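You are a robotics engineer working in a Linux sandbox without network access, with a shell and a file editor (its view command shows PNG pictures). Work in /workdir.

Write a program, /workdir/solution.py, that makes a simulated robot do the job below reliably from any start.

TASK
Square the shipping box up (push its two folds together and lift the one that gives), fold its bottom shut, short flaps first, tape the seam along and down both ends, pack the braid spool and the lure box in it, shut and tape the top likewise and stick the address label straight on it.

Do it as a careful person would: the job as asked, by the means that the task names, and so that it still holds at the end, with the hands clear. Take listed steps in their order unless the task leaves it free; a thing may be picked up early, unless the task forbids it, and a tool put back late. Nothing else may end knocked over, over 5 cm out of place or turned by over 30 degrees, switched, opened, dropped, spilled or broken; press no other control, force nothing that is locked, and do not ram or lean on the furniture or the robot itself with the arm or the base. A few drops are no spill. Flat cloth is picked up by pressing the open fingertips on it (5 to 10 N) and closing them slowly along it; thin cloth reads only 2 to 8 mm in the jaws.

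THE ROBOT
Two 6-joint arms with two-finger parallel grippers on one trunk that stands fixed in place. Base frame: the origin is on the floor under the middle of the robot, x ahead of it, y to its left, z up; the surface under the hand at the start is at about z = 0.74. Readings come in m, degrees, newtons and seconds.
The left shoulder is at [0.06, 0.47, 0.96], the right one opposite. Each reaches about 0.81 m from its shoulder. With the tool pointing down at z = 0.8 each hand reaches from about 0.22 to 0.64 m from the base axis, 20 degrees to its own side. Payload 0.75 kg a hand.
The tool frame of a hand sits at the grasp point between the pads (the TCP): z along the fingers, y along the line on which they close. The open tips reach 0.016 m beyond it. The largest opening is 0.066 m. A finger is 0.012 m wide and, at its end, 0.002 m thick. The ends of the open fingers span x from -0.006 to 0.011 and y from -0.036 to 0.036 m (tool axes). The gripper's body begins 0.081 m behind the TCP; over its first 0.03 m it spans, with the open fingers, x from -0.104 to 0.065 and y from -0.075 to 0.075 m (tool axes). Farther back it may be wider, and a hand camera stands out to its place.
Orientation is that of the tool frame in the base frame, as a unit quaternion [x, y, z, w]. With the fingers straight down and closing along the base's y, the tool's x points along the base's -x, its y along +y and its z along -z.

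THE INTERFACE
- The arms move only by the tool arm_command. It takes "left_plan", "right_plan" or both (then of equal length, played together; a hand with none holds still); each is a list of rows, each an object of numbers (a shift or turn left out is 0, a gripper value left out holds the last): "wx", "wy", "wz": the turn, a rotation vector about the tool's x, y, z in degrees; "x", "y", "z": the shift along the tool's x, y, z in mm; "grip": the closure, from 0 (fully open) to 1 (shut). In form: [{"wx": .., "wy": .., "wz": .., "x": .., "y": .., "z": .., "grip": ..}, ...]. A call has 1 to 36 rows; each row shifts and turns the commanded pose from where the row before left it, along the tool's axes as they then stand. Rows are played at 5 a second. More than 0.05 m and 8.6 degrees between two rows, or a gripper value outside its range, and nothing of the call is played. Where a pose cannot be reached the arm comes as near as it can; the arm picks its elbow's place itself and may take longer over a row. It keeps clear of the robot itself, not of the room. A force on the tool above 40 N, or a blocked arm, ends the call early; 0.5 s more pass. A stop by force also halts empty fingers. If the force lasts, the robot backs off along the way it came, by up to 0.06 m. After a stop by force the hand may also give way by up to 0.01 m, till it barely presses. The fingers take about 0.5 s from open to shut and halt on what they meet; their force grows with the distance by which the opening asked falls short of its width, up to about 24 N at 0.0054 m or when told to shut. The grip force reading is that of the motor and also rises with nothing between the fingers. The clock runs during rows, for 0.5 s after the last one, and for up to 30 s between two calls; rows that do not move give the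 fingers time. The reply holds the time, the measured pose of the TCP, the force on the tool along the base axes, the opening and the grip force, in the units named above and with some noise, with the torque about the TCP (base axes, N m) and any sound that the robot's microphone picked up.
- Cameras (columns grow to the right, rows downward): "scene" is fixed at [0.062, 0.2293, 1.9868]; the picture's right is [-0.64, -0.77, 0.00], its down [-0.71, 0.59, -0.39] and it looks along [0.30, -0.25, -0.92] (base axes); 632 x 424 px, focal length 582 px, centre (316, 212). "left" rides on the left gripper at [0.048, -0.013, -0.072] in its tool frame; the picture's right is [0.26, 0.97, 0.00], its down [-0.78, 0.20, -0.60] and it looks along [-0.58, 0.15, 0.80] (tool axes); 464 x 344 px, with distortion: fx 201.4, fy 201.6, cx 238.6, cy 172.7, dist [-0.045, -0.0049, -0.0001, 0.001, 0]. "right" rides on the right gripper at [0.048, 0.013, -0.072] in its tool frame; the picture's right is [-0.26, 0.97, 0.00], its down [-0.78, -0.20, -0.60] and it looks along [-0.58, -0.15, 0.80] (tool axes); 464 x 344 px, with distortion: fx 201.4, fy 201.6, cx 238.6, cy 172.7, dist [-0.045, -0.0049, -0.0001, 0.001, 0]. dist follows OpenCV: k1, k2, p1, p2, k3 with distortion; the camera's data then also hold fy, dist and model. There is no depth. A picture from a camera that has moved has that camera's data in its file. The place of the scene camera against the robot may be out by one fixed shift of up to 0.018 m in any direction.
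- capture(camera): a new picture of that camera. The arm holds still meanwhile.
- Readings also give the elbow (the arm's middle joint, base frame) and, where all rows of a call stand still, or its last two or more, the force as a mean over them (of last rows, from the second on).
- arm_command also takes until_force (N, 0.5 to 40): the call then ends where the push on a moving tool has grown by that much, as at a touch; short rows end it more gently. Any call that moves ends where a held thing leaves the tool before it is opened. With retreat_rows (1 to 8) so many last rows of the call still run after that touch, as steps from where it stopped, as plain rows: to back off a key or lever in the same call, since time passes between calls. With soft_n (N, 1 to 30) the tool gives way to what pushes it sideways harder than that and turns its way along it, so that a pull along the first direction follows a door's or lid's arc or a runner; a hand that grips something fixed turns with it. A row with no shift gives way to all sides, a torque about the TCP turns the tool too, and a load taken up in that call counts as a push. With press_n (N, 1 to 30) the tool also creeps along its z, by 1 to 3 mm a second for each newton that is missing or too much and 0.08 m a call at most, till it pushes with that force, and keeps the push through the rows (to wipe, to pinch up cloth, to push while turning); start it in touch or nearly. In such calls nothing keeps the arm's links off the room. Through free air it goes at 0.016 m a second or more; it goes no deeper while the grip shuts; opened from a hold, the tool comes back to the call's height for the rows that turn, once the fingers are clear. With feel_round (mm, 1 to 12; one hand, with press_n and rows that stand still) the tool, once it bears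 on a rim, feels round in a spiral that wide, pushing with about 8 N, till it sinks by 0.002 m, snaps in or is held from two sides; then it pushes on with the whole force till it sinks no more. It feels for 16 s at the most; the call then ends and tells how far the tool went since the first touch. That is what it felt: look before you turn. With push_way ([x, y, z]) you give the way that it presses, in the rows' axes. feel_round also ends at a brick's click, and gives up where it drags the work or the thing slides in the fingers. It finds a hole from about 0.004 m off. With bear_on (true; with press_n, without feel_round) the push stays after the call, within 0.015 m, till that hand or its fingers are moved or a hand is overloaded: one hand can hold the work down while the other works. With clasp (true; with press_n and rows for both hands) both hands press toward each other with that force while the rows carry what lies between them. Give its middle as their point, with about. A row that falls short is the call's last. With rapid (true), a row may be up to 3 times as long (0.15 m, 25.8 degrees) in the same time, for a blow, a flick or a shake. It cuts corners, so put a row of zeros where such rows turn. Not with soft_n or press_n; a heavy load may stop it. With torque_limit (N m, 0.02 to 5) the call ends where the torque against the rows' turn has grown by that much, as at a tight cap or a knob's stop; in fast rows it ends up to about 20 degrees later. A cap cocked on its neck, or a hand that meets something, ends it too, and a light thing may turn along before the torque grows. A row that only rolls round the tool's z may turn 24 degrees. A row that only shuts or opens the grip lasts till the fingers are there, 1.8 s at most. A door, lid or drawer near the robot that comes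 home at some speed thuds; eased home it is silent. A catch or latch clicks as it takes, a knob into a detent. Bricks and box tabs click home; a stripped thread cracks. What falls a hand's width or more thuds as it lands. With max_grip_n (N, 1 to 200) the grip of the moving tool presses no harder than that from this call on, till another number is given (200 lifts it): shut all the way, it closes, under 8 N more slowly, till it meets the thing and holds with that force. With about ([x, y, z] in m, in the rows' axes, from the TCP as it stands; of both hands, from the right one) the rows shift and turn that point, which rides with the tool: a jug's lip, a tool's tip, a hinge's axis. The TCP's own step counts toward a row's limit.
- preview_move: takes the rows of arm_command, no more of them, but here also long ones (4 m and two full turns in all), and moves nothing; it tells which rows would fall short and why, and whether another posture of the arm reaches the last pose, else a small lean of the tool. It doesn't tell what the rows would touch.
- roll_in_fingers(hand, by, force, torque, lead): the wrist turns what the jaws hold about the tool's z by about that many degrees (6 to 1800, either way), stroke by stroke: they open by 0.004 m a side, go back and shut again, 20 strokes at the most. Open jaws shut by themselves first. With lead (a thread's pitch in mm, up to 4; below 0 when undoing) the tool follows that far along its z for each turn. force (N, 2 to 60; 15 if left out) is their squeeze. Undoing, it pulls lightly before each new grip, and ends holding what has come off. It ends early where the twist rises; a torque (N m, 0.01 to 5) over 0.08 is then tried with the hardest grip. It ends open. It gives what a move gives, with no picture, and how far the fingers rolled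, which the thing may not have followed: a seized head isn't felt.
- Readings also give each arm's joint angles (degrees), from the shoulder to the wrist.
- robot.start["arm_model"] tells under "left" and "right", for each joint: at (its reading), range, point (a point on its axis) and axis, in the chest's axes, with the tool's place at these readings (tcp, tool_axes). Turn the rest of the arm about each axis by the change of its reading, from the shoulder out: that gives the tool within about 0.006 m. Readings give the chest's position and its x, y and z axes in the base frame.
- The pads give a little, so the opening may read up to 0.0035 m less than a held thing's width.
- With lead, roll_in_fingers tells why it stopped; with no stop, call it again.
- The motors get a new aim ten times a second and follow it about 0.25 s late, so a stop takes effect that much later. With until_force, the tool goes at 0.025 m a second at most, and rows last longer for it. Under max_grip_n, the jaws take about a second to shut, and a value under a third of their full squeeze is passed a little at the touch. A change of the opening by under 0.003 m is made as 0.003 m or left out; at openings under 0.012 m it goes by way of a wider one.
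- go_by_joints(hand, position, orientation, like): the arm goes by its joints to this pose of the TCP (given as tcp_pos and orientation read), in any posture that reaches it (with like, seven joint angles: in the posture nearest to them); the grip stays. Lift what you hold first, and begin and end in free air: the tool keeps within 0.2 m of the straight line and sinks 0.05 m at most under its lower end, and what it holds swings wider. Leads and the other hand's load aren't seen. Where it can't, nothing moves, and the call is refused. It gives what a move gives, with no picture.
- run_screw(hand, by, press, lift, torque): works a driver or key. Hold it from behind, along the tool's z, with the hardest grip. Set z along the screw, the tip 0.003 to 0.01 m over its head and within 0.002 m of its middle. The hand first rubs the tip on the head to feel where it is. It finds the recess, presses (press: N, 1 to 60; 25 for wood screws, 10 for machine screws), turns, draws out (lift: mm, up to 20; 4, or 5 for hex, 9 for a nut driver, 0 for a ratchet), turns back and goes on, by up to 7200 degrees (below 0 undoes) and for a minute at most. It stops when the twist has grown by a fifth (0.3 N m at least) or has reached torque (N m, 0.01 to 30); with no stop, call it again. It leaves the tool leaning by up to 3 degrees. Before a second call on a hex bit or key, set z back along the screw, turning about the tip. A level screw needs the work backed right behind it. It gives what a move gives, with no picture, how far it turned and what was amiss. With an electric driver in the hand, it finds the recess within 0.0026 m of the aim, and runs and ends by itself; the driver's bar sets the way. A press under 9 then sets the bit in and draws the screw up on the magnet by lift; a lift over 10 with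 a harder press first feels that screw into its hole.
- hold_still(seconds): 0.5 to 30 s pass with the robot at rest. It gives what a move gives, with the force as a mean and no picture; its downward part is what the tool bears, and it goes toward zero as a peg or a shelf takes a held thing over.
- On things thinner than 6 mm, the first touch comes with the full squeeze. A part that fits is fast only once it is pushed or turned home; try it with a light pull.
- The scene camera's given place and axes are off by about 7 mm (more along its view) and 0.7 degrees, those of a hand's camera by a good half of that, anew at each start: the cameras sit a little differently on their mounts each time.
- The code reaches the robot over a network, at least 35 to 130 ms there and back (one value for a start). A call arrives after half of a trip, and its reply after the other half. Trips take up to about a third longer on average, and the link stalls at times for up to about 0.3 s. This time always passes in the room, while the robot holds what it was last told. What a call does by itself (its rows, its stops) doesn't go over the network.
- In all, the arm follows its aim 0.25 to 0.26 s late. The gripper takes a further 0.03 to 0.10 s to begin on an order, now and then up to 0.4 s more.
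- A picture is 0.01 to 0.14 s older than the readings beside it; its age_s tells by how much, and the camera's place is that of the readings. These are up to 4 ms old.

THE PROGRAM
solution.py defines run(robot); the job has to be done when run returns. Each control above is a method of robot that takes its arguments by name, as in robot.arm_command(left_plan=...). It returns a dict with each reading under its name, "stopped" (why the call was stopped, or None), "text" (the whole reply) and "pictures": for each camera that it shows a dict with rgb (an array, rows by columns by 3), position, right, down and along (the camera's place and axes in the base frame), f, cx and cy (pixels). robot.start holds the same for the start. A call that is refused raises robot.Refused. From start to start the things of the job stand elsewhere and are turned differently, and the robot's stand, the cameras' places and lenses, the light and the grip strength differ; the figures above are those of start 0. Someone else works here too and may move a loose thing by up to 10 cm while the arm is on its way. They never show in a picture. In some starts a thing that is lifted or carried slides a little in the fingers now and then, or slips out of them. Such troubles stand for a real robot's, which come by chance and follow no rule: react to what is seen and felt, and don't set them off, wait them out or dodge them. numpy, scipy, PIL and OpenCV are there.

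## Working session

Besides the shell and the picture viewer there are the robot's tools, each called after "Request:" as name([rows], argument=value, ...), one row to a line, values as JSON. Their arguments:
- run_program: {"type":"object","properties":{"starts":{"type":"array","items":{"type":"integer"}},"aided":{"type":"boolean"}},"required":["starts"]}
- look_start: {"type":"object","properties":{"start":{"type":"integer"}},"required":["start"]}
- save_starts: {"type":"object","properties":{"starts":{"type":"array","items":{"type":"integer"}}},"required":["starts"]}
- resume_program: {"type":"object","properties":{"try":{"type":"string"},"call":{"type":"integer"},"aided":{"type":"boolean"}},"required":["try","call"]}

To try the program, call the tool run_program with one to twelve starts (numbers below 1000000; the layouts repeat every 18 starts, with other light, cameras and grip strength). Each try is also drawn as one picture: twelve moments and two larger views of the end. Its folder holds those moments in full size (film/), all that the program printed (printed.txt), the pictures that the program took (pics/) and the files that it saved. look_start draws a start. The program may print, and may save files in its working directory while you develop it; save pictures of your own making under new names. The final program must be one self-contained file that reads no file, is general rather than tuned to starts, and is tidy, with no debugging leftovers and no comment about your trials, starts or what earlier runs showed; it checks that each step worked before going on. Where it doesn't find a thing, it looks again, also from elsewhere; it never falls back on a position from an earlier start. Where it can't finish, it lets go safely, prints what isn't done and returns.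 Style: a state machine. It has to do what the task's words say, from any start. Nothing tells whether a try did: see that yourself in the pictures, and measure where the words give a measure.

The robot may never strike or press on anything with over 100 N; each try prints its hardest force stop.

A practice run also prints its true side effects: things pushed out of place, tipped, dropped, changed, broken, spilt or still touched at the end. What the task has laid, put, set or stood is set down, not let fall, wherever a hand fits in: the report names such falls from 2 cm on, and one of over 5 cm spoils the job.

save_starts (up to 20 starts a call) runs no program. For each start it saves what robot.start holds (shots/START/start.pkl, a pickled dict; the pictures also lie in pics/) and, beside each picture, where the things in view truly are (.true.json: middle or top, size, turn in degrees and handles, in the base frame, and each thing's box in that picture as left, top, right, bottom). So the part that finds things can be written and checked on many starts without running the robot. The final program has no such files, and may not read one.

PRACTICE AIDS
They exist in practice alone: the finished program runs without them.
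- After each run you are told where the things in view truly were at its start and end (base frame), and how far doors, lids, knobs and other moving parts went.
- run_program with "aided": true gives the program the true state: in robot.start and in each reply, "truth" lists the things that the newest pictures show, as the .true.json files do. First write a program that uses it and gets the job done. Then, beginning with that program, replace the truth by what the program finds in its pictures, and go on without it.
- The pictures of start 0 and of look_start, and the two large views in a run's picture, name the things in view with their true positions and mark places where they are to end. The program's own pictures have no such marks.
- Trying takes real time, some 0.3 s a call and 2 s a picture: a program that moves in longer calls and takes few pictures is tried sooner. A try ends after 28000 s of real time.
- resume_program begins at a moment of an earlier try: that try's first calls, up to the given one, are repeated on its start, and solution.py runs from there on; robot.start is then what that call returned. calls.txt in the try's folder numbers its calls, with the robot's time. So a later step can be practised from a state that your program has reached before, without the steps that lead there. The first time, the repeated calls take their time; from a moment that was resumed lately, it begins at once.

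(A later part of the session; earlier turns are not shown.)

View /tmp/ends.png

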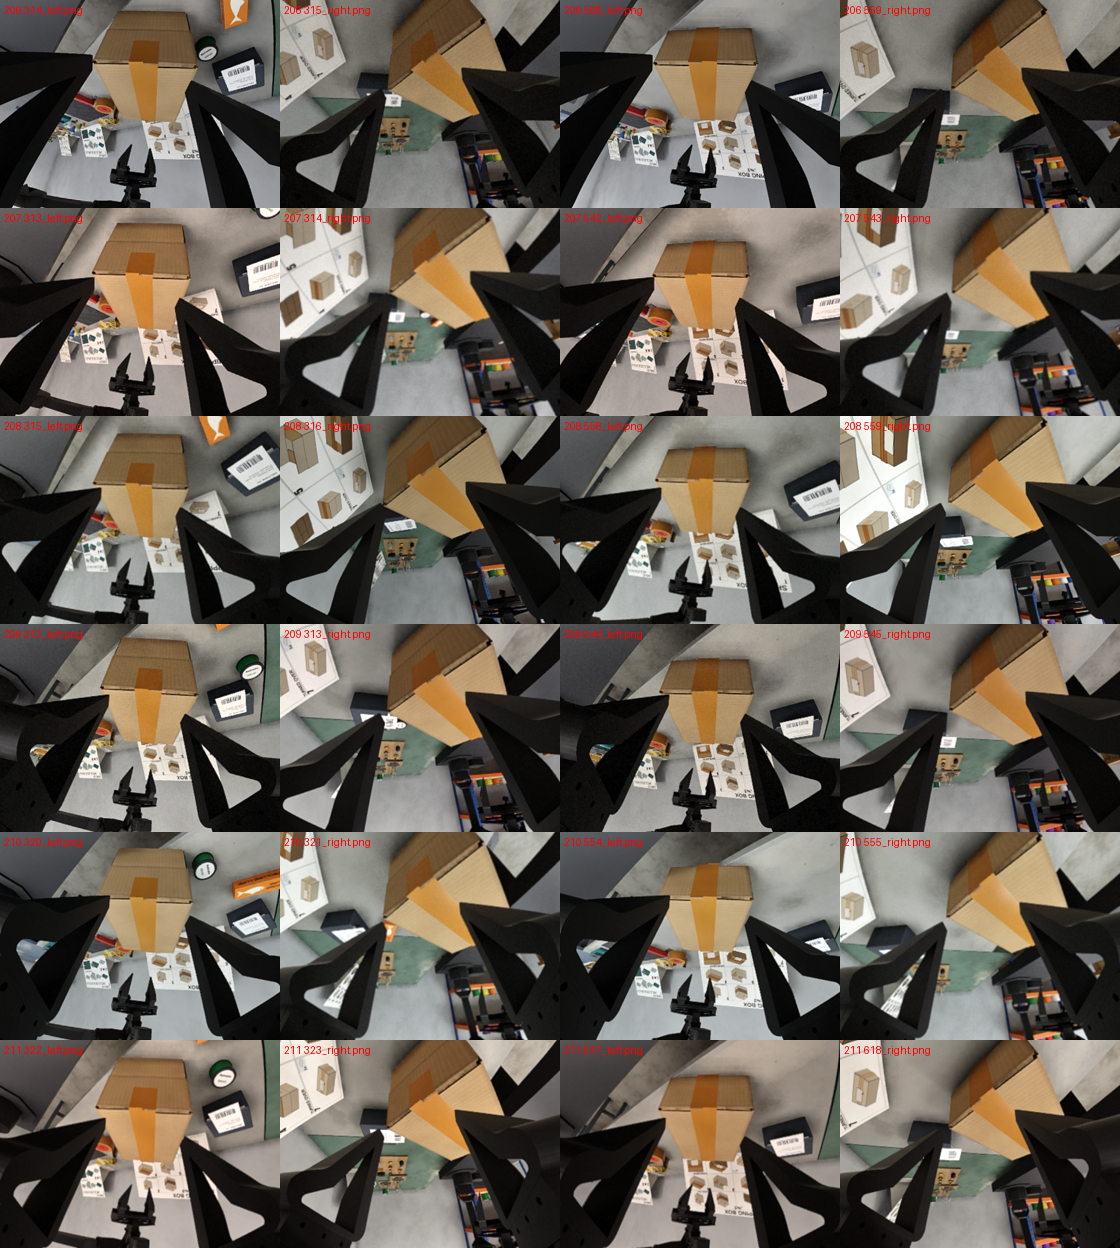

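Request:
run_program(starts=[212,213,214,215,216,217,218,219,220,221,222,223], aided=false)

```text
start 212: the program ran to its end; ended at 1070 s after 563 calls; force stops 0; side effects: none; picture: runs/127_start212/film.png
truly, at the start (base frame, m): shipping box middle [0.38, -0.106, 0.742], turned -88.0 degrees; braid spool middle [0.457, 0.135, 0.76], turned -109.0 degrees; shipping box inside top [0.336, -0.108, 0.828], turned -88.0 degrees; lure box middle [0.36, 0.125, 0.757], turned -87.0 degrees; address label middle [0.611, 0.128, 0.815], turned -84.0 degrees; shipping box back wall middle [0.386, -0.276, 0.752], turned to 178.0 degrees (shut 90.0, open 0.0); shipping box left wall middle [0.379, -0.071, 0.749], turned to 2.0 degrees (shut 90.0, open 0.0); shipping box front bottom flap middle [0.286, -0.109, 0.742], turned to 0.0 degrees (shut 90.0, open 0.0); shipping box front top flap middle [0.474, -0.102, 0.742], turned to 0.0 degrees (shut 90.0, open 0.0); shipping box back bottom flap middle [0.293, -0.279, 0.752], turned to 0.0 degrees (shut 90.0, open 0.0); shipping box back top flap middle [0.48, -0.272, 0.752], turned to 0.0 degrees (shut 90.0, open 0.0); shipping box left bottom flap middle [0.289, -0.074, 0.749], turned to 0.0 degrees (shut 90.0, open 0.0); shipping box left top flap middle [0.469, -0.067, 0.749], turned to 0.0 degrees (shut 90.0, open 0.0); label feeder middle [0.637, 0.131, 0.777], turned -84.0 degrees; black crank grip middle [0.48, 0.485, 0.766], turned -90.0 degrees; leaflet middle [0.752, -0.178, 0.873], turned -82.0 degrees
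truly, at the end (base frame, m): address label middle [0.419, -0.067, 0.845], turned -123.0 degrees; black crank grip middle [0.48, 0.485, 0.766], turned -90.0 degrees; flanged drag sleeve middle [0.48, 0.57, 0.759], turned -90.0 degrees; red tape gun middle [0.519, -0.55, 0.77], turned -21.0 degrees; gold cap nut middle [0.55, 0.5, 0.757], turned -90.0 degrees; black drag washer middle [0.55, 0.57, 0.759], turned -90.0 degrees; parts board middle [0.555, 0.585, 0.751], turned -90.0 degrees; crank arm middle [0.623, 0.51, 0.772], turned 180.0 degrees
truly, parts that move: shipping box back wall turns from 90 (shut) to 0 (open) degrees: 178 at the start, 45 to 178 on the way, 91.7 at the end; shipping box left wall turns from 90 (shut) to 0 (open) degrees: 2 at the start, 2 to 135 on the way, 88.3 at the end; shipping box front bottom flap turns from 90 (shut) to 0 (open) degrees: 0 at the start, -10.8 to 90.3 on the way, 90 at the end; shipping box front top flap turns from 90 (shut) to 0 (open) degrees: 0 at the start, 0 to 90.3 on the way, 90.3 at the end; shipping box back bottom flap turns from 90 (shut) to 0 (open) degrees: 0 at the start, -13.1 to 90.3 on the way, 90 at the end; shipping box back top flap turns from 90 (shut) to 0 (open) degrees: 0 at the start, -1.5 to 90.3 on the way, 90.1 at the end; shipping box left bottom flap turns from 90 (shut) to 0 (open) degrees: 0 at the start, 0 to 144.2 on the way, 89.7 at the end; shipping box left top flap turns from 90 (shut) to 0 (open) degrees: 0 at the start, -1.5 to 143.2 on the way, 90 at the end
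The box is packed, taped and labelled.

start 213: the program ran to its end; ended at 1133 s after 568 calls; force stops 0; side effects: none; picture: runs/127_start213/film.png
truly, at the start (base frame, m): braid spool middle [0.493, 0.196, 0.76], turned 94.0 degrees; shipping box inside top [0.389, -0.039, 0.828], turned -99.0 degrees; lure box middle [0.34, 0.194, 0.757], turned -90.0 degrees; address label middle [0.643, 0.171, 0.815], turned -92.0 degrees; shipping box back bottom flap middle [0.313, -0.199, 0.752], turned to 0.0 degrees (shut 90.0, open 0.0); shipping box back wall middle [0.406, -0.214, 0.752], turned to 178.0 degrees (shut 90.0, open 0.0); shipping box front bottom flap middle [0.34, -0.032, 0.742], turned to 0.0 degrees (shut 90.0, open 0.0); shipping box left bottom flap middle [0.349, 0.002, 0.749], turned to 0.0 degrees (shut 90.0, open 0.0); shipping box left wall middle [0.438, -0.012, 0.749], turned to 2.0 degrees (shut 90.0, open 0.0); shipping box back top flap middle [0.498, -0.229, 0.752], turned to 0.0 degrees (shut 90.0, open 0.0); shipping box front top flap middle [0.525, -0.062, 0.742], turned to 0.0 degrees (shut 90.0, open 0.0); shipping box left top flap middle [0.527, -0.026, 0.749], turned to 0.0 degrees (shut 90.0, open 0.0); red tape gun middle [0.455, -0.421, 0.769], turned -5.0 degrees; label feeder middle [0.669, 0.17, 0.777], turned -92.0 degrees
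truly, at the end (base frame, m): shipping box middle [0.447, -0.028, 0.792], turned -35.0 degrees; address label middle [0.421, -0.066, 0.845], turned -126.0 degrees; black crank grip middle [0.48, 0.535, 0.766], turned -90.0 degrees; red tape gun middle [0.458, -0.425, 0.769], turned -6.0 degrees; gold cap nut middle [0.55, 0.55, 0.757], turned -90.0 degrees; black drag washer middle [0.55, 0.62, 0.759], turned -90.0 degrees
truly, parts that move: shipping box back bottom flap turns from 90 (shut) to 0 (open) degrees: 0 at the start, -12.4 to 90.3 on the way, 90 at the end; shipping box back wall turns from 90 (shut) to 0 (open) degrees: 178 at the start, 45 to 178 on the way, 92 at the end; shipping box front bottom flap turns from 90 (shut) to 0 (open) degrees: 0 at the start, -10.6 to 90.3 on the way, 90 at the end; shipping box left bottom flap turns from 90 (shut) to 0 (open) degrees: 0 at the start, 0 to 144.4 on the way, 89.7 at the end; shipping box left wall turns from 90 (shut) to 0 (open) degrees: 2 at the start, 2 to 135 on the way, 88 at the end; shipping box back top flap turns from 90 (shut) to 0 (open) degrees: 0 at the start, -3.5 to 90.3 on the way, 90.1 at the end; shipping box front top flap turns from 90 (shut) to 0 (open) degrees: 0 at the start, -1.1 to 90.3 on the way, 90.2 at the end; shipping box left top flap turns from 90 (shut) to 0 (open) degrees: 0 at the start, -1.7 to 143.2 on the way, 90 at the end
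The box is packed, taped and labelled.

start 214: the program ran to its end; ended at 1101 s after 568 calls; force stops 0; side effects: none; picture: runs/127_start214/film.png
truly, at the start (base frame, m): braid spool middle [0.438, 0.17, 0.76], turned 127.0 degrees; shipping box inside top [0.42, -0.086, 0.828], turned -73.0 degrees; lure box middle [0.329, 0.174, 0.757], turned -110.0 degrees; address label middle [0.553, 0.155, 0.815], turned -93.0 degrees; shipping box left bottom flap middle [0.367, -0.066, 0.749], turned to 0.0 degrees (shut 90.0, open 0.0); shipping box front bottom flap middle [0.373, -0.101, 0.742], turned to 0.0 degrees (shut 90.0, open 0.0); shipping box left wall middle [0.453, -0.04, 0.749], turned to 2.0 degrees (shut 90.0, open 0.0); shipping box back bottom flap middle [0.423, -0.263, 0.752], turned to 0.0 degrees (shut 90.0, open 0.0); shipping box back wall middle [0.513, -0.236, 0.752], turned to 178.0 degrees (shut 90.0, open 0.0); shipping box left top flap middle [0.539, -0.014, 0.749], turned to 0.0 degrees (shut 90.0, open 0.0); shipping box front top flap middle [0.553, -0.046, 0.742], turned to 0.0 degrees (shut 90.0, open 0.0); shipping box back top flap middle [0.602, -0.208, 0.752], turned to 0.0 degrees (shut 90.0, open 0.0); label feeder middle [0.579, 0.153, 0.777], turned -93.0 degrees; red tape gun middle [0.524, -0.422, 0.769], turned 3.0 degrees
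truly, at the end (base frame, m): shipping box middle [0.455, -0.02, 0.792], turned -36.0 degrees; address label middle [0.43, -0.056, 0.845], turned -125.0 degrees; black crank grip middle [0.48, 0.535, 0.766], turned -90.0 degrees; flanged drag sleeve middle [0.48, 0.62, 0.759], turned -90.0 degrees; gold cap nut middle [0.55, 0.55, 0.757], turned -90.0 degrees; red tape gun middle [0.52, -0.418, 0.769], turned 13.0 degrees; black drag washer middle [0.55, 0.62, 0.759], turned -90.0 degrees
truly, parts that move: shipping box left bottom flap turns from 90 (shut) to 0 (open) degrees: 0 at the start, 0 to 144 on the way, 89.7 at the end; shipping box front bottom flap turns from 90 (shut) to 0 (open) degrees: 0 at the start, -12.5 to 90.3 on the way, 90 at the end; shipping box left wall turns from 90 (shut) to 0 (open) degrees: 2 at the start, 2 to 135 on the way, 88.6 at the end; shipping box back bottom flap turns from 90 (shut) to 0 (open) degrees: 0 at the start, -12.5 to 90.3 on the way, 90 at the end; shipping box back wall turns from 90 (shut) to 0 (open) degrees: 178 at the start, 45 to 178 on the way, 91.4 at the end; shipping box left top flap turns from 90 (shut) to 0 (open) degrees: 0 at the start, -1.3 to 142.8 on the way, 90 at the end; shipping box front top flap turns from 90 (shut) to 0 (open) degrees: 0 at the start, 0 to 90.3 on the way, 90.3 at the end; shipping box back top flap turns from 90 (shut) to 0 (open) degrees: 0 at the start, -1.3 to 90.3 on the way, 90.1 at the end
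The box is packed, taped and labelled.

start 215: the program ran to its end; ended at 1167 s after 601 calls; force stops 0; side effects: none; picture: runs/127_start215/film.png
truly, at the start (base frame, m): shipping box middle [0.447, -0.12, 0.742], turned -83.0 degrees; braid spool middle [0.433, 0.094, 0.76], turned -19.0 degrees; shipping box inside top [0.402, -0.125, 0.828], turned -83.0 degrees; lure box middle [0.399, 0.208, 0.757], turned 146.0 degrees; address label middle [0.59, 0.139, 0.815], turned -88.0 degrees; shipping box left bottom flap middle [0.353, -0.096, 0.749], turned to 0.0 degrees (shut 90.0, open 0.0); shipping box front bottom flap middle [0.353, -0.131, 0.742], turned to 0.0 degrees (shut 90.0, open 0.0); shipping box left wall middle [0.443, -0.085, 0.749], turned to 2.0 degrees (shut 90.0, open 0.0); shipping box back bottom flap middle [0.373, -0.3, 0.752], turned to 0.0 degrees (shut 90.0, open 0.0); shipping box back wall middle [0.466, -0.289, 0.752], turned to 178.0 degrees (shut 90.0, open 0.0); shipping box left top flap middle [0.532, -0.075, 0.749], turned to 0.0 degrees (shut 90.0, open 0.0); shipping box front top flap middle [0.54, -0.11, 0.742], turned to 0.0 degrees (shut 90.0, open 0.0); shipping box back top flap middle [0.559, -0.278, 0.752], turned to 0.0 degrees (shut 90.0, open 0.0); label feeder middle [0.616, 0.14, 0.777], turned -88.0 degrees
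truly, at the end (base frame, m): shipping box middle [0.452, -0.03, 0.792], turned -36.0 degrees; address label middle [0.424, -0.07, 0.845], turned -126.0 degrees; black crank grip middle [0.53, 0.485, 0.766], turned -90.0 degrees; flanged drag sleeve middle [0.53, 0.57, 0.759], turned -90.0 degrees; red tape gun middle [0.557, -0.487, 0.769], turned 19.0 degrees; gold cap nut middle [0.6, 0.5, 0.757], turned -90.0 degrees; black drag washer middle [0.6, 0.57, 0.759], turned -90.0 degrees
truly, parts that move: shipping box left bottom flap turns from 90 (shut) to 0 (open) degrees: 0 at the start, 0 to 144.6 on the way, 89.7 at the end; shipping box front bottom flap turns from 90 (shut) to 0 (open) degrees: 0 at the start, -12.2 to 90.3 on the way, 90 at the end; shipping box left wall turns from 90 (shut) to 0 (open) degrees: 2 at the start, 2 to 135 on the way, 89.1 at the end; shipping box back bottom flap turns from 90 (shut) to 0 (open) degrees: 0 at the start, -11.6 to 90.3 on the way, 90 at the end; shipping box back wall turns from 90 (shut) to 0 (open) degrees: 178 at the start, 45 to 178 on the way, 90.9 at the end; shipping box left top flap turns from 90 (shut) to 0 (open) degrees: 0 at the start, -1.1 to 143.3 on the way, 90 at the end; shipping box front top flap turns from 90 (shut) to 0 (open) degrees: 0 at the start, -1.2 to 90.3 on the way, 90.3 at the end; shipping box back top flap turns from 90 (shut) to 0 (open) degrees: 0 at the start, -2.5 to 90.3 on the way, 90.1 at the end
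Trouble in return_gun: stopped in row 4 (right hand): the held thing left the tool; the commanded pose is now the measured one
The box is packed, taped and labelled.

start 216: the program ran to its end; ended at 2223 s after 1246 calls; force stops 0; side effects: none; picture: runs/127_start216/film.png
truly, at the start (base frame, m): braid spool middle [0.358, 0.067, 0.76], turned -87.0 degrees; shipping box inside top [0.355, -0.09, 0.828], turned -90.0 degrees; lure box middle [0.29, 0.14, 0.757], turned -87.0 degrees; address label middle [0.52, 0.14, 0.815], turned -90.0 degrees; shipping box back wall middle [0.4, -0.26, 0.752], turned to 178.0 degrees (shut 90.0, open 0.0); shipping box back bottom flap middle [0.306, -0.26, 0.752], turned to 0.0 degrees (shut 90.0, open 0.0); shipping box back top flap middle [0.494, -0.26, 0.752], turned to 0.0 degrees (shut 90.0, open 0.0); shipping box front bottom flap middle [0.306, -0.09, 0.742], turned to 0.0 degrees (shut 90.0, open 0.0); shipping box left wall middle [0.4, -0.055, 0.749], turned to 2.0 degrees (shut 90.0, open 0.0); shipping box left bottom flap middle [0.31, -0.055, 0.749], turned to 0.0 degrees (shut 90.0, open 0.0); shipping box front top flap middle [0.494, -0.09, 0.742], turned to 0.0 degrees (shut 90.0, open 0.0); shipping box left top flap middle [0.49, -0.055, 0.749], turned to 0.0 degrees (shut 90.0, open 0.0); label feeder middle [0.546, 0.14, 0.777], turned -90.0 degrees; red tape gun middle [0.414, -0.491, 0.769], turned 10.0 degrees; leaflet middle [0.734, -0.175, 0.873], turned -90.0 degrees
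truly, at the end (base frame, m): shipping box middle [0.441, -0.031, 0.792], turned -33.0 degrees; address label middle [0.52, 0.14, 0.815], turned -90.0 degrees; black crank grip middle [0.43, 0.485, 0.766], turned -90.0 degrees; red tape gun middle [0.421, -0.491, 0.769], turned 10.0 degrees; flanged drag sleeve middle [0.43, 0.57, 0.759], turned -90.0 degrees; gold cap nut middle [0.5, 0.5, 0.757], turned -90.0 degrees; black drag washer middle [0.5, 0.57, 0.759], turned -90.0 degrees; parts board middle [0.505, 0.585, 0.751], turned -90.0 degrees; crank arm middle [0.573, 0.51, 0.772], turned 180.0 degrees; shipping box back wall middle [0.35, -0.179, 0.792], turned to 91.9 degrees (shut 90.0, open 0.0); shipping box back top flap middle [0.374, -0.143, 0.843], turned to 90.2 degrees (shut 90.0, open 0.0)
truly, parts that move: shipping box back wall turns from 90 (shut) to 0 (open) degrees: 178 at the start, 45 to 178 on the way, 91.9 at the end; shipping box back bottom flap turns from 90 (shut) to 0 (open) degrees: 0 at the start, -12.9 to 90.3 on the way, 90 at the end; shipping box back top flap turns from 90 (shut) to 0 (open) degrees: 0 at the start, -1.9 to 90.3 on the way, 90.2 at the end; shipping box front bottom flap turns from 90 (shut) to 0 (open) degrees: 0 at the start, -11 to 90.3 on the way, 90 at the end; shipping box left wall turns from 90 (shut) to 0 (open) degrees: 2 at the start, 2 to 135 on the way, 88.1 at the end; shipping box left bottom flap turns from 90 (shut) to 0 (open) degrees: 0 at the start, 0 to 144.4 on the way, 89.7 at the end; shipping box front top flap turns from 90 (shut) to 0 (open) degrees: 0 at the start, -1 to 90.3 on the way, 90.3 at the end; shipping box left top flap turns from 90 (shut) to 0 (open) degrees: 0 at the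 start, -1.7 to 143.6 on the way, 90 at the end
Not done: tape the top, stick the label on

start 217: the program ran to its end; ended at 1247 s after 659 calls; force stops 0; side effects: none; picture: runs/127_start217/film.png
truly, at the start (base frame, m): shipping box middle [0.384, -0.011, 0.742], turned -107.0 degrees; braid spool middle [0.436, 0.177, 0.76], turned -137.0 degrees; shipping box inside top [0.341, 0.002, 0.828], turned -107.0 degrees; lure box middle [0.342, 0.328, 0.757], turned 112.0 degrees; address label middle [0.551, 0.245, 0.815], turned -115.0 degrees; shipping box left wall middle [0.394, 0.023, 0.749], turned to 2.0 degrees (shut 90.0, open 0.0); shipping box left bottom flap middle [0.307, 0.049, 0.749], turned to 0.0 degrees (shut 90.0, open 0.0); shipping box front bottom flap middle [0.294, 0.016, 0.742], turned to 0.0 degrees (shut 90.0, open 0.0); shipping box left top flap middle [0.48, -0.003, 0.749], turned to 0.0 degrees (shut 90.0, open 0.0); shipping box front top flap middle [0.474, -0.038, 0.742], turned to 0.0 degrees (shut 90.0, open 0.0); shipping box back wall middle [0.335, -0.174, 0.752], turned to 178.0 degrees (shut 90.0, open 0.0); shipping box back bottom flap middle [0.245, -0.147, 0.752], turned to 0.0 degrees (shut 90.0, open 0.0); shipping box back top flap middle [0.425, -0.2, 0.752], turned to 0.0 degrees (shut 90.0, open 0.0); label feeder middle [0.575, 0.234, 0.777], turned -115.0 degrees; leaflet middle [0.734, -0.075, 0.873], turned -90.0 degrees; red tape gun middle [0.45, -0.395, 0.769], turned 24.0 degrees
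truly, at the end (base frame, m): shipping box middle [0.438, -0.017, 0.792], turned -33.0 degrees; address label middle [0.414, -0.056, 0.845], turned -123.0 degrees; black crank grip middle [0.43, 0.585, 0.766], turned -90.0 degrees; red tape gun middle [0.459, -0.406, 0.769], turned 18.0 degrees; gold cap nut middle [0.5, 0.6, 0.757], turned -90.0 degrees; flanged drag sleeve middle [0.43, 0.67, 0.759], turned -90.0 degrees; black drag washer middle [0.5, 0.67, 0.759], turned -90.0 degrees; label feeder middle [0.575, 0.234, 0.777], turned -115.0 degrees; crank arm middle [0.573, 0.61, 0.772], turned 180.0 degrees
truly, parts that move: shipping box left wall turns from 90 (shut) to 0 (open) degrees: 2 at the start, 2 to 135 on the way, 88 at the end; shipping box left bottom flap turns from 90 (shut) to 0 (open) degrees: 0 at the start, 0 to 143.9 on the way, 89.7 at the end; shipping box front bottom flap turns from 90 (shut) to 0 (open) degrees: 0 at the start, -10.9 to 90.3 on the way, 90 at the end; shipping box left top flap turns from 90 (shut) to 0 (open) degrees: 0 at the start, -1.5 to 143.4 on the way, 90 at the end; shipping box front top flap turns from 90 (shut) to 0 (open) degrees: 0 at the start, 0 to 90.3 on the way, 90.3 at the end; shipping box back wall turns from 90 (shut) to 0 (open) degrees: 178 at the start, 45 to 178 on the way, 92 at the end; shipping box back bottom flap turns from 90 (shut) to 0 (open) degrees: 0 at the start, -11.6 to 90.3 on the way, 90 at the end; shipping box back top flap turns from 90 (shut) to 0 (open) degrees: 0 at the start, -1.2 to 90.3 on the way, 90.1 at the end
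The box is packed, taped and labelled.

start 218: the program ran to its end; ended at 1199 s after 621 calls; force stops 0; side effects: none; picture: runs/127_start218/film.png
truly, at the start (base frame, m): braid spool middle [0.418, 0.152, 0.76], turned -67.0 degrees; shipping box inside top [0.355, -0.09, 0.828], turned -90.0 degrees; lure box middle [0.254, 0.204, 0.757], turned 94.0 degrees; address label middle [0.52, 0.14, 0.815], turned -90.0 degrees; shipping box front bottom flap middle [0.306, -0.09, 0.742], turned to 0.0 degrees (shut 90.0, open 0.0); shipping box left bottom flap middle [0.31, -0.055, 0.749], turned to 0.0 degrees (shut 90.0, open 0.0); shipping box back bottom flap middle [0.306, -0.26, 0.752], turned to 0.0 degrees (shut 90.0, open 0.0); shipping box left wall middle [0.4, -0.055, 0.749], turned to 2.0 degrees (shut 90.0, open 0.0); shipping box back wall middle [0.4, -0.26, 0.752], turned to 178.0 degrees (shut 90.0, open 0.0); shipping box left top flap middle [0.49, -0.055, 0.749], turned to 0.0 degrees (shut 90.0, open 0.0); shipping box front top flap middle [0.494, -0.09, 0.742], turned to 0.0 degrees (shut 90.0, open 0.0); shipping box back top flap middle [0.494, -0.26, 0.752], turned to 0.0 degrees (shut 90.0, open 0.0); label feeder middle [0.546, 0.14, 0.777], turned -90.0 degrees; red tape gun middle [0.414, -0.491, 0.769], turned 10.0 degrees
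truly, at the end (base frame, m): shipping box middle [0.442, -0.027, 0.792], turned -37.0 degrees; address label middle [0.418, -0.06, 0.845], turned -127.0 degrees; black crank grip middle [0.43, 0.485, 0.766], turned -90.0 degrees; red tape gun middle [0.42, -0.492, 0.769], turned 10.0 degrees; flanged drag sleeve middle [0.43, 0.57, 0.759], turned -90.0 degrees; gold cap nut middle [0.5, 0.5, 0.757], turned -90.0 degrees; black drag washer middle [0.5, 0.57, 0.759], turned -90.0 degrees; parts board middle [0.505, 0.585, 0.751], turned -90.0 degrees; crank arm middle [0.573, 0.51, 0.772], turned 180.0 degrees
truly, parts that move: shipping box front bottom flap turns from 90 (shut) to 0 (open) degrees: 0 at the start, -12.7 to 90.3 on the way, 90 at the end; shipping box left bottom flap turns from 90 (shut) to 0 (open) degrees: 0 at the start, 0 to 143.9 on the way, 89.7 at the end; shipping box back bottom flap turns from 90 (shut) to 0 (open) degrees: 0 at the start, -11.5 to 90.3 on the way, 90 at the end; shipping box left wall turns from 90 (shut) to 0 (open) degrees: 2 at the start, 2 to 135 on the way, 88.1 at the end; shipping box back wall turns from 90 (shut) to 0 (open) degrees: 178 at the start, 45 to 178 on the way, 91.9 at the end; shipping box left top flap turns from 90 (shut) to 0 (open) degrees: 0 at the start, -1.5 to 143 on the way, 90 at the end; shipping box front top flap turns from 90 (shut) to 0 (open) degrees: 0 at the start, 0 to 90.3 on the way, 90.3 at the end; shipping box back top flap turns from 90 (shut) to 0 (open) degrees: 0 at the start, -1.4 to 90.3 on the way, 90 at the end
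The box is packed, taped and labelled.

start 219: the program ran to its end; ended at 1148 s after 588 calls; force stops 0; side effects: none; picture: runs/127_start219/film.png
truly, at the start (base frame, m): braid spool middle [0.383, 0.111, 0.76], turned -95.0 degrees; shipping box inside top [0.355, -0.14, 0.828], turned -90.0 degrees; lure box middle [0.283, 0.071, 0.757], turned 96.0 degrees; address label middle [0.52, 0.09, 0.815], turned -90.0 degrees; shipping box back top flap middle [0.494, -0.31, 0.752], turned to 0.0 degrees (shut 90.0, open 0.0); shipping box back wall middle [0.4, -0.31, 0.752], turned to 178.0 degrees (shut 90.0, open 0.0); shipping box back bottom flap middle [0.306, -0.31, 0.752], turned to 0.0 degrees (shut 90.0, open 0.0); red tape gun middle [0.414, -0.541, 0.769], turned 10.0 degrees; shipping box front top flap middle [0.494, -0.14, 0.742], turned to 0.0 degrees (shut 90.0, open 0.0); shipping box left top flap middle [0.49, -0.105, 0.749], turned to 0.0 degrees (shut 90.0, open 0.0); leaflet middle [0.734, -0.225, 0.873], turned -90.0 degrees; shipping box left wall middle [0.4, -0.105, 0.749], turned to 2.0 degrees (shut 90.0, open 0.0); shipping box front bottom flap middle [0.306, -0.14, 0.742], turned to 0.0 degrees (shut 90.0, open 0.0); shipping box left bottom flap middle [0.31, -0.105, 0.749], turned to 0.0 degrees (shut 90.0, open 0.0); label feeder middle [0.546, 0.09, 0.777], turned -90.0 degrees
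truly, at the end (base frame, m): address label middle [0.392, -0.099, 0.845], turned -121.0 degrees; black crank grip middle [0.43, 0.435, 0.766], turned -90.0 degrees; flanged drag sleeve middle [0.43, 0.52, 0.759], turned -90.0 degrees; red tape gun middle [0.417, -0.54, 0.769], turned 10.0 degrees; gold cap nut middle [0.5, 0.45, 0.757], turned -90.0 degrees; black drag washer middle [0.5, 0.52, 0.759], turned -90.0 degrees; parts board middle [0.505, 0.535, 0.751], turned -90.0 degrees; crank arm middle [0.573, 0.46, 0.772], turned -180.0 degrees; shipping box back top flap middle [0.352, -0.172, 0.843], turned to 90.1 degrees (shut 90.0, open 0.0); shipping box back wall middle [0.331, -0.209, 0.792], turned to 91.1 degrees (shut 90.0, open 0.0); shipping box right top flap middle [0.441, -0.172, 0.839], turned to 89.9 degrees (shut 90.0, open 0.0)
truly, parts that move: shipping box back top flap turns from 90 (shut) to 0 (open) degrees: 0 at the start, -2.4 to 90.3 on the way, 90.1 at the end; shipping box back wall turns from 90 (shut) to 0 (open) degrees: 178 at the start, 45 to 178 on the way, 91.1 at the end; shipping box back bottom flap turns from 90 (shut) to 0 (open) degrees: 0 at the start, -13.6 to 90.3 on the way, 90 at the end; shipping box front top flap turns from 90 (shut) to 0 (open) degrees: 0 at the start, -1.8 to 90.3 on the way, 90.2 at the end; shipping box left top flap turns from 90 (shut) to 0 (open) degrees: 0 at the start, -1.5 to 143.9 on the way, 89.9 at the end; shipping box left wall turns from 90 (shut) to 0 (open) degrees: 2 at the start, 2 to 135 on the way, 88.9 at the end; shipping box front bottom flap turns from 90 (shut) to 0 (open) degrees: 0 at the start, -11.4 to 90.3 on the way, 90 at the end; shipping box left bottom flap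 turns from 90 (shut) to 0 (open) degrees: 0 at the start, 0 to 144.1 on the way, 89.7 at the end
The box is packed, taped and labelled.

start 220: the program ran to its end; ended at 1266 s after 630 calls; force stops 0; side effects: none; picture: runs/127_start220/film.png
truly, at the start (base frame, m): shipping box middle [0.45, -0.09, 0.742], turned -90.0 degrees; braid spool middle [0.41, 0.085, 0.76], turned -173.0 degrees; shipping box inside top [0.405, -0.09, 0.828], turned -90.0 degrees; lure box middle [0.389, 0.234, 0.757], turned -20.0 degrees; address label middle [0.57, 0.14, 0.815], turned -90.0 degrees; shipping box left bottom flap middle [0.36, -0.055, 0.749], turned to 0.0 degrees (shut 90.0, open 0.0); label feeder middle [0.596, 0.14, 0.777], turned -90.0 degrees; shipping box front bottom flap middle [0.356, -0.09, 0.742], turned to 0.0 degrees (shut 90.0, open 0.0); shipping box left wall middle [0.45, -0.055, 0.749], turned to 2.0 degrees (shut 90.0, open 0.0); shipping box back bottom flap middle [0.356, -0.26, 0.752], turned to 0.0 degrees (shut 90.0, open 0.0); shipping box left top flap middle [0.54, -0.055, 0.749], turned to 0.0 degrees (shut 90.0, open 0.0); shipping box right bottom flap middle [0.36, -0.295, 0.745], turned to -0.0 degrees (shut 90.0, open 0.0); shipping box back wall middle [0.45, -0.26, 0.752], turned to 178.0 degrees (shut 90.0, open 0.0); black crank grip middle [0.48, 0.485, 0.766], turned -90.0 degrees; shipping box front top flap middle [0.544, -0.09, 0.742], turned to 0.0 degrees (shut 90.0, open 0.0); shipping box back top flap middle [0.544, -0.26, 0.752], turned to 0.0 degrees (shut 90.0, open 0.0)
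truly, at the end (base frame, m): shipping box middle [0.447, -0.029, 0.792], turned -35.0 degrees; address label middle [0.426, -0.069, 0.845], turned -126.0 degrees; black crank grip middle [0.48, 0.485, 0.766], turned -90.0 degrees; red tape gun middle [0.47, -0.508, 0.769], turned 6.0 degrees; flanged drag sleeve middle [0.48, 0.57, 0.759], turned -90.0 degrees; gold cap nut middle [0.55, 0.5, 0.757], turned -90.0 degrees; black drag washer middle [0.55, 0.57, 0.759], turned -90.0 degrees; parts board middle [0.555, 0.585, 0.751], turned -90.0 degrees; crank arm middle [0.623, 0.51, 0.772], turned 180.0 degrees; shipping box back wall middle [0.353, -0.175, 0.792], turned to 92.1 degrees (shut 90.0, open 0.0); shipping box back top flap middle [0.378, -0.14, 0.843], turned to 90.1 degrees (shut 90.0, open 0.0)
truly, parts that move: shipping box left bottom flap turns from 90 (shut) to 0 (open) degrees: 0 at the start, 0 to 144.3 on the way, 89.7 at the end; shipping box front bottom flap turns from 90 (shut) to 0 (open) degrees: 0 at the start, -9.7 to 90.3 on the way, 90 at the end; shipping box left wall turns from 90 (shut) to 0 (open) degrees: 2 at the start, 2 to 135 on the way, 87.9 at the end; shipping box back bottom flap turns from 90 (shut) to 0 (open) degrees: 0 at the start, -10.8 to 90.3 on the way, 90 at the end; shipping box left top flap turns from 90 (shut) to 0 (open) degrees: 0 at the start, -1.2 to 143.7 on the way, 90 at the end; shipping box right bottom flap turns from 90 (shut) to 0 (open) degrees: -0 at the start, -0 to 142.6 on the way, 89.7 at the end; shipping box back wall turns from 90 (shut) to 0 (open) degrees: 178 at the start, 45 to 178 on the way, 92.1 at the end; shipping box front top flap turns from 90 (shut) to 0 (open) degrees: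 0 at the start, -0.9 to 90.3 on the way, 90.3 at the end
The box is packed, taped and labelled.

start 221: the program ran to its end; ended at 1152 s after 594 calls; force stops 0; side effects: none; picture: runs/127_start221/film.png
truly, at the start (base frame, m): shipping box middle [0.385, -0.166, 0.742], turned -77.0 degrees; braid spool middle [0.399, 0.04, 0.76], turned 93.0 degrees; shipping box inside top [0.341, -0.176, 0.828], turned -77.0 degrees; lure box middle [0.338, 0.147, 0.757], turned -33.0 degrees; address label middle [0.56, 0.111, 0.815], turned -92.0 degrees; shipping box back wall middle [0.423, -0.332, 0.752], turned to 178.0 degrees (shut 90.0, open 0.0); shipping box back top flap middle [0.514, -0.311, 0.752], turned to 0.0 degrees (shut 90.0, open 0.0); shipping box back bottom flap middle [0.331, -0.353, 0.752], turned to 0.0 degrees (shut 90.0, open 0.0); shipping box front top flap middle [0.476, -0.145, 0.742], turned to 0.0 degrees (shut 90.0, open 0.0); shipping box left wall middle [0.377, -0.132, 0.749], turned to 2.0 degrees (shut 90.0, open 0.0); shipping box left top flap middle [0.464, -0.112, 0.749], turned to 0.0 degrees (shut 90.0, open 0.0); red tape gun middle [0.414, -0.545, 0.769], turned 7.0 degrees; leaflet middle [0.725, -0.243, 0.873], turned -92.0 degrees; shipping box front bottom flap middle [0.293, -0.187, 0.742], turned to 0.0 degrees (shut 90.0, open 0.0); shipping box left bottom flap middle [0.289, -0.152, 0.749], turned to 0.0 degrees (shut 90.0, open 0.0); label feeder middle [0.586, 0.11, 0.777], turned -92.0 degrees
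truly, at the end (base frame, m): address label middle [0.409, -0.076, 0.845], turned -124.0 degrees; black crank grip middle [0.43, 0.435, 0.766], turned -90.0 degrees; flanged drag sleeve middle [0.43, 0.52, 0.759], turned -90.0 degrees; red tape gun middle [0.419, -0.557, 0.769], turned 4.0 degrees; gold cap nut middle [0.5, 0.45, 0.757], turned -90.0 degrees; black drag washer middle [0.5, 0.52, 0.759], turned -90.0 degrees; parts board middle [0.505, 0.535, 0.751], turned -90.0 degrees; crank arm middle [0.573, 0.46, 0.772], turned -180.0 degrees; shipping box back wall middle [0.342, -0.179, 0.792], turned to 92.1 degrees (shut 90.0, open 0.0); shipping box back top flap middle [0.365, -0.143, 0.843], turned to 90.2 degrees (shut 90.0, open 0.0)
truly, parts that move: shipping box back wall turns from 90 (shut) to 0 (open) degrees: 178 at the start, 45 to 178 on the way, 92.1 at the end; shipping box back top flap turns from 90 (shut) to 0 (open) degrees: 0 at the start, -1.4 to 90.3 on the way, 90.2 at the end; shipping box back bottom flap turns from 90 (shut) to 0 (open) degrees: 0 at the start, -13.5 to 90.3 on the way, 90 at the end; shipping box front top flap turns from 90 (shut) to 0 (open) degrees: 0 at the start, -0.6 to 90.3 on the way, 90.3 at the end; shipping box left wall turns from 90 (shut) to 0 (open) degrees: 2 at the start, 2 to 135 on the way, 87.9 at the end; shipping box left top flap turns from 90 (shut) to 0 (open) degrees: 0 at the start, -1.5 to 143.7 on the way, 90 at the end; shipping box front bottom flap turns from 90 (shut) to 0 (open) degrees: 0 at the start, -11.5 to 90.3 on the way, 90 at the end; shipping box left bottom flap turns from 90 (shut) to 0 (open) degrees: 0 at the start, 0 to 144.6 on the way, 89.7 at the end
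The box is packed, taped and labelled.

start 222: the program ran to its end; ended at 907 s after 429 calls; force stops 1, the hardest at 50 N; side effects: none; picture: runs/127_start222/film.png
truly, at the start (base frame, m): shipping box middle [0.329, -0.102, 0.742], turned -75.0 degrees; braid spool middle [0.303, 0.188, 0.76], turned 84.0 degrees; shipping box inside top [0.286, -0.114, 0.828], turned -75.0 degrees; lure box middle [0.405, 0.12, 0.757], turned -109.0 degrees; address label middle [0.552, 0.164, 0.815], turned -93.0 degrees; shipping box left wall middle [0.32, -0.069, 0.749], turned to 2.0 degrees (shut 90.0, open 0.0); shipping box left bottom flap middle [0.233, -0.092, 0.749], turned to 0.0 degrees (shut 90.0, open 0.0); shipping box front bottom flap middle [0.239, -0.127, 0.742], turned to 0.0 degrees (shut 90.0, open 0.0); shipping box left top flap middle [0.407, -0.045, 0.749], turned to 0.0 degrees (shut 90.0, open 0.0); shipping box front top flap middle [0.42, -0.078, 0.742], turned to 0.0 degrees (shut 90.0, open 0.0); shipping box back wall middle [0.374, -0.266, 0.752], turned to 178.0 degrees (shut 90.0, open 0.0); label feeder middle [0.578, 0.163, 0.777], turned -93.0 degrees; shipping box back bottom flap middle [0.283, -0.291, 0.752], turned to 0.0 degrees (shut 90.0, open 0.0); shipping box back top flap middle [0.464, -0.242, 0.752], turned to 0.0 degrees (shut 90.0, open 0.0); black crank grip middle [0.43, 0.485, 0.766], turned -90.0 degrees; leaflet middle [0.713, -0.15, 0.873], turned -94.0 degrees
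truly, at the end (base frame, m): shipping box middle [0.359, -0.006, 0.792], turned -1.0 degrees; braid spool middle [0.303, 0.188, 0.76], turned 84.0 degrees; shipping box inside top [0.358, -0.093, 0.748], turned -1.0 degrees; lure box middle [0.462, 0.177, 0.757], turned -116.0 degrees; address label middle [0.556, 0.16, 0.815], turned -90.0 degrees; black crank grip middle [0.43, 0.485, 0.766], turned -90.0 degrees; red tape gun middle [0.429, -0.535, 0.769], turned -2.0 degrees; flanged drag sleeve middle [0.43, 0.57, 0.759], turned -90.0 degrees; gold cap nut middle [0.5, 0.5, 0.757], turned -90.0 degrees; black drag washer middle [0.5, 0.57, 0.759], turned -90.0 degrees; shipping box back top flap middle [0.363, -0.179, 0.886], turned to 1.3 degrees (shut 90.0, open 0.0); parts board middle [0.505, 0.585, 0.751], turned -90.0 degrees; crank arm middle [0.573, 0.51, 0.772], turned 180.0 degrees
truly, parts that move: shipping box left wall turns from 90 (shut) to 0 (open) degrees: 2 at the start, 2 to 135 on the way, 87.9 at the end; shipping box left bottom flap turns from 90 (shut) to 0 (open) degrees: 0 at the start, 0 to 143.9 on the way, 89.9 at the end; shipping box front bottom flap turns from 90 (shut) to 0 (open) degrees: 0 at the start, -11.1 to 90.3 on the way, 90.1 at the end; shipping box left top flap turns from 90 (shut) to 0 (open) degrees: 0 at the start, -1.5 to 0 on the way, -1.2 at the end; shipping box front top flap turns from 90 (shut) to 0 (open) degrees: 0 at the start, -1.4 to 6.5 on the way, 1.4 at the end; shipping box back wall turns from 90 (shut) to 0 (open) degrees: 178 at the start, 45 to 178 on the way, 92.1 at the end; shipping box back bottom flap turns from 90 (shut) to 0 (open) degrees: 0 at the start, -13.4 to 90.3 on the way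, 90.1 at the end; shipping box back top flap turns from 90 (shut) to 0 (open) degrees: 0 at the start, -1.7 to 2.5 on the way, 1.3 at the end
Trouble in put_item_back: stopped in row 2 (left hand): the force on the tool passed its limit at 50 N (the readings are from after the stop); the commanded pose is now the measured one
Not done: pack the box, fold the top shut, tape the top, stick the label on

start 223: the program ran to its end; ended at 1202 s after 619 calls; force stops 0; side effects: none; picture: runs/127_start223/film.png
truly, at the start (base frame, m): shipping box middle [0.4, -0.09, 0.742], turned -90.0 degrees; braid spool middle [0.394, 0.173, 0.76], turned -99.0 degrees; shipping box inside top [0.355, -0.09, 0.828], turned -90.0 degrees; lure box middle [0.249, 0.2, 0.757], turned 90.0 degrees; address label middle [0.52, 0.14, 0.815], turned -90.0 degrees; label feeder middle [0.546, 0.14, 0.777], turned -90.0 degrees; shipping box front bottom flap middle [0.306, -0.09, 0.742], turned to 0.0 degrees (shut 90.0, open 0.0); shipping box left bottom flap middle [0.31, -0.055, 0.749], turned to 0.0 degrees (shut 90.0, open 0.0); shipping box left wall middle [0.4, -0.055, 0.749], turned to 2.0 degrees (shut 90.0, open 0.0); shipping box back bottom flap middle [0.306, -0.26, 0.752], turned to 0.0 degrees (shut 90.0, open 0.0); shipping box back wall middle [0.4, -0.26, 0.752], turned to 178.0 degrees (shut 90.0, open 0.0); shipping box left top flap middle [0.49, -0.055, 0.749], turned to 0.0 degrees (shut 90.0, open 0.0); shipping box front top flap middle [0.494, -0.09, 0.742], turned to 0.0 degrees (shut 90.0, open 0.0); black crank grip middle [0.43, 0.485, 0.766], turned -90.0 degrees; shipping box back top flap middle [0.494, -0.26, 0.752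], turned to 0.0 degrees (shut 90.0, open 0.0); gold cap nut middle [0.5, 0.5, 0.757], turned -90.0 degrees
truly, at the end (base frame, m): shipping box middle [0.46, -0.026, 0.792], turned -37.0 degrees; address label middle [0.437, -0.066, 0.845], turned -127.0 degrees; black crank grip middle [0.43, 0.485, 0.766], turned -90.0 degrees; red tape gun middle [0.416, -0.493, 0.769], turned 10.0 degrees; flanged drag sleeve middle [0.43, 0.57, 0.759], turned -90.0 degrees; gold cap nut middle [0.5, 0.5, 0.757], turned -90.0 degrees; black drag washer middle [0.5, 0.57, 0.759], turned -90.0 degrees; parts board middle [0.505, 0.585, 0.751], turned -90.0 degrees; crank arm middle [0.573, 0.51, 0.772], turned 180.0 degrees
truly, parts that move: shipping box front bottom flap turns from 90 (shut) to 0 (open) degrees: 0 at the start, -11.7 to 90.3 on the way, 90 at the end; shipping box left bottom flap turns from 90 (shut) to 0 (open) degrees: 0 at the start, 0 to 144.6 on the way, 89.7 at the end; shipping box left wall turns from 90 (shut) to 0 (open) degrees: 2 at the start, 2 to 135 on the way, 88 at the end; shipping box back bottom flap turns from 90 (shut) to 0 (open) degrees: 0 at the start, -12.9 to 90.3 on the way, 90 at the end; shipping box back wall turns from 90 (shut) to 0 (open) degrees: 178 at the start, 45 to 178 on the way, 92 at the end; shipping box left top flap turns from 90 (shut) to 0 (open) degrees: 0 at the start, -1.5 to 143.8 on the way, 90 at the end; shipping box front top flap turns from 90 (shut) to 0 (open) degrees: 0 at the start, -0.8 to 90.3 on the way, 90.3 at the end; shipping box back top flap turns from 90 (shut) to 0 (open) degrees: 0 at the start, -1.3 to 90.3 on the way, 90.2 at the end
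Trouble in fetch_gun: stopped in row 13 (right hand): the held thing left the tool; the commanded pose is now the measured one
The box is packed, taped and labelled.
```

```bash
cd /workdir && cat > /tmp/ends2.py <<'EOF'
import sys,glob,os
from PIL import Image, ImageDraw
tr=sys.argv[1]; s=int(sys.argv[2])
fs=sorted(glob.glob(f'runs/{tr}_start{s}/pics/*.png'),key=lambda f:int(os.path.basename(f).split('_')[0]))
k=[os.path.basename(f).split('_')[1][0] for f in fs]
row=[]
for i in range(6,len(fs)-2):
    if ''.join(k[i:i+3])=='slr' and ''.join(k[i-5:i])=='rrrrr' and i>40:
        for j in (1,2):
            im=Image.open(fs[i+j]).convert('RGB').resize((400,297))
            ImageDraw.Draw(im).text((4,4),f'{s} {os.path.basename(fs[i+j])}',fill=(255,0,0))
            row.append(im)
W=4;H=(len(row)+3)//4
sh=Image.new('RGB',(400*W,297*H))
for i,im in enumerate(row): sh.paste(im,(i%W*400,i//W*297))
sh.save('/tmp/ends.png')
EOF
python3 /tmp/ends2.py 127 216
```

```text
(no output)
```

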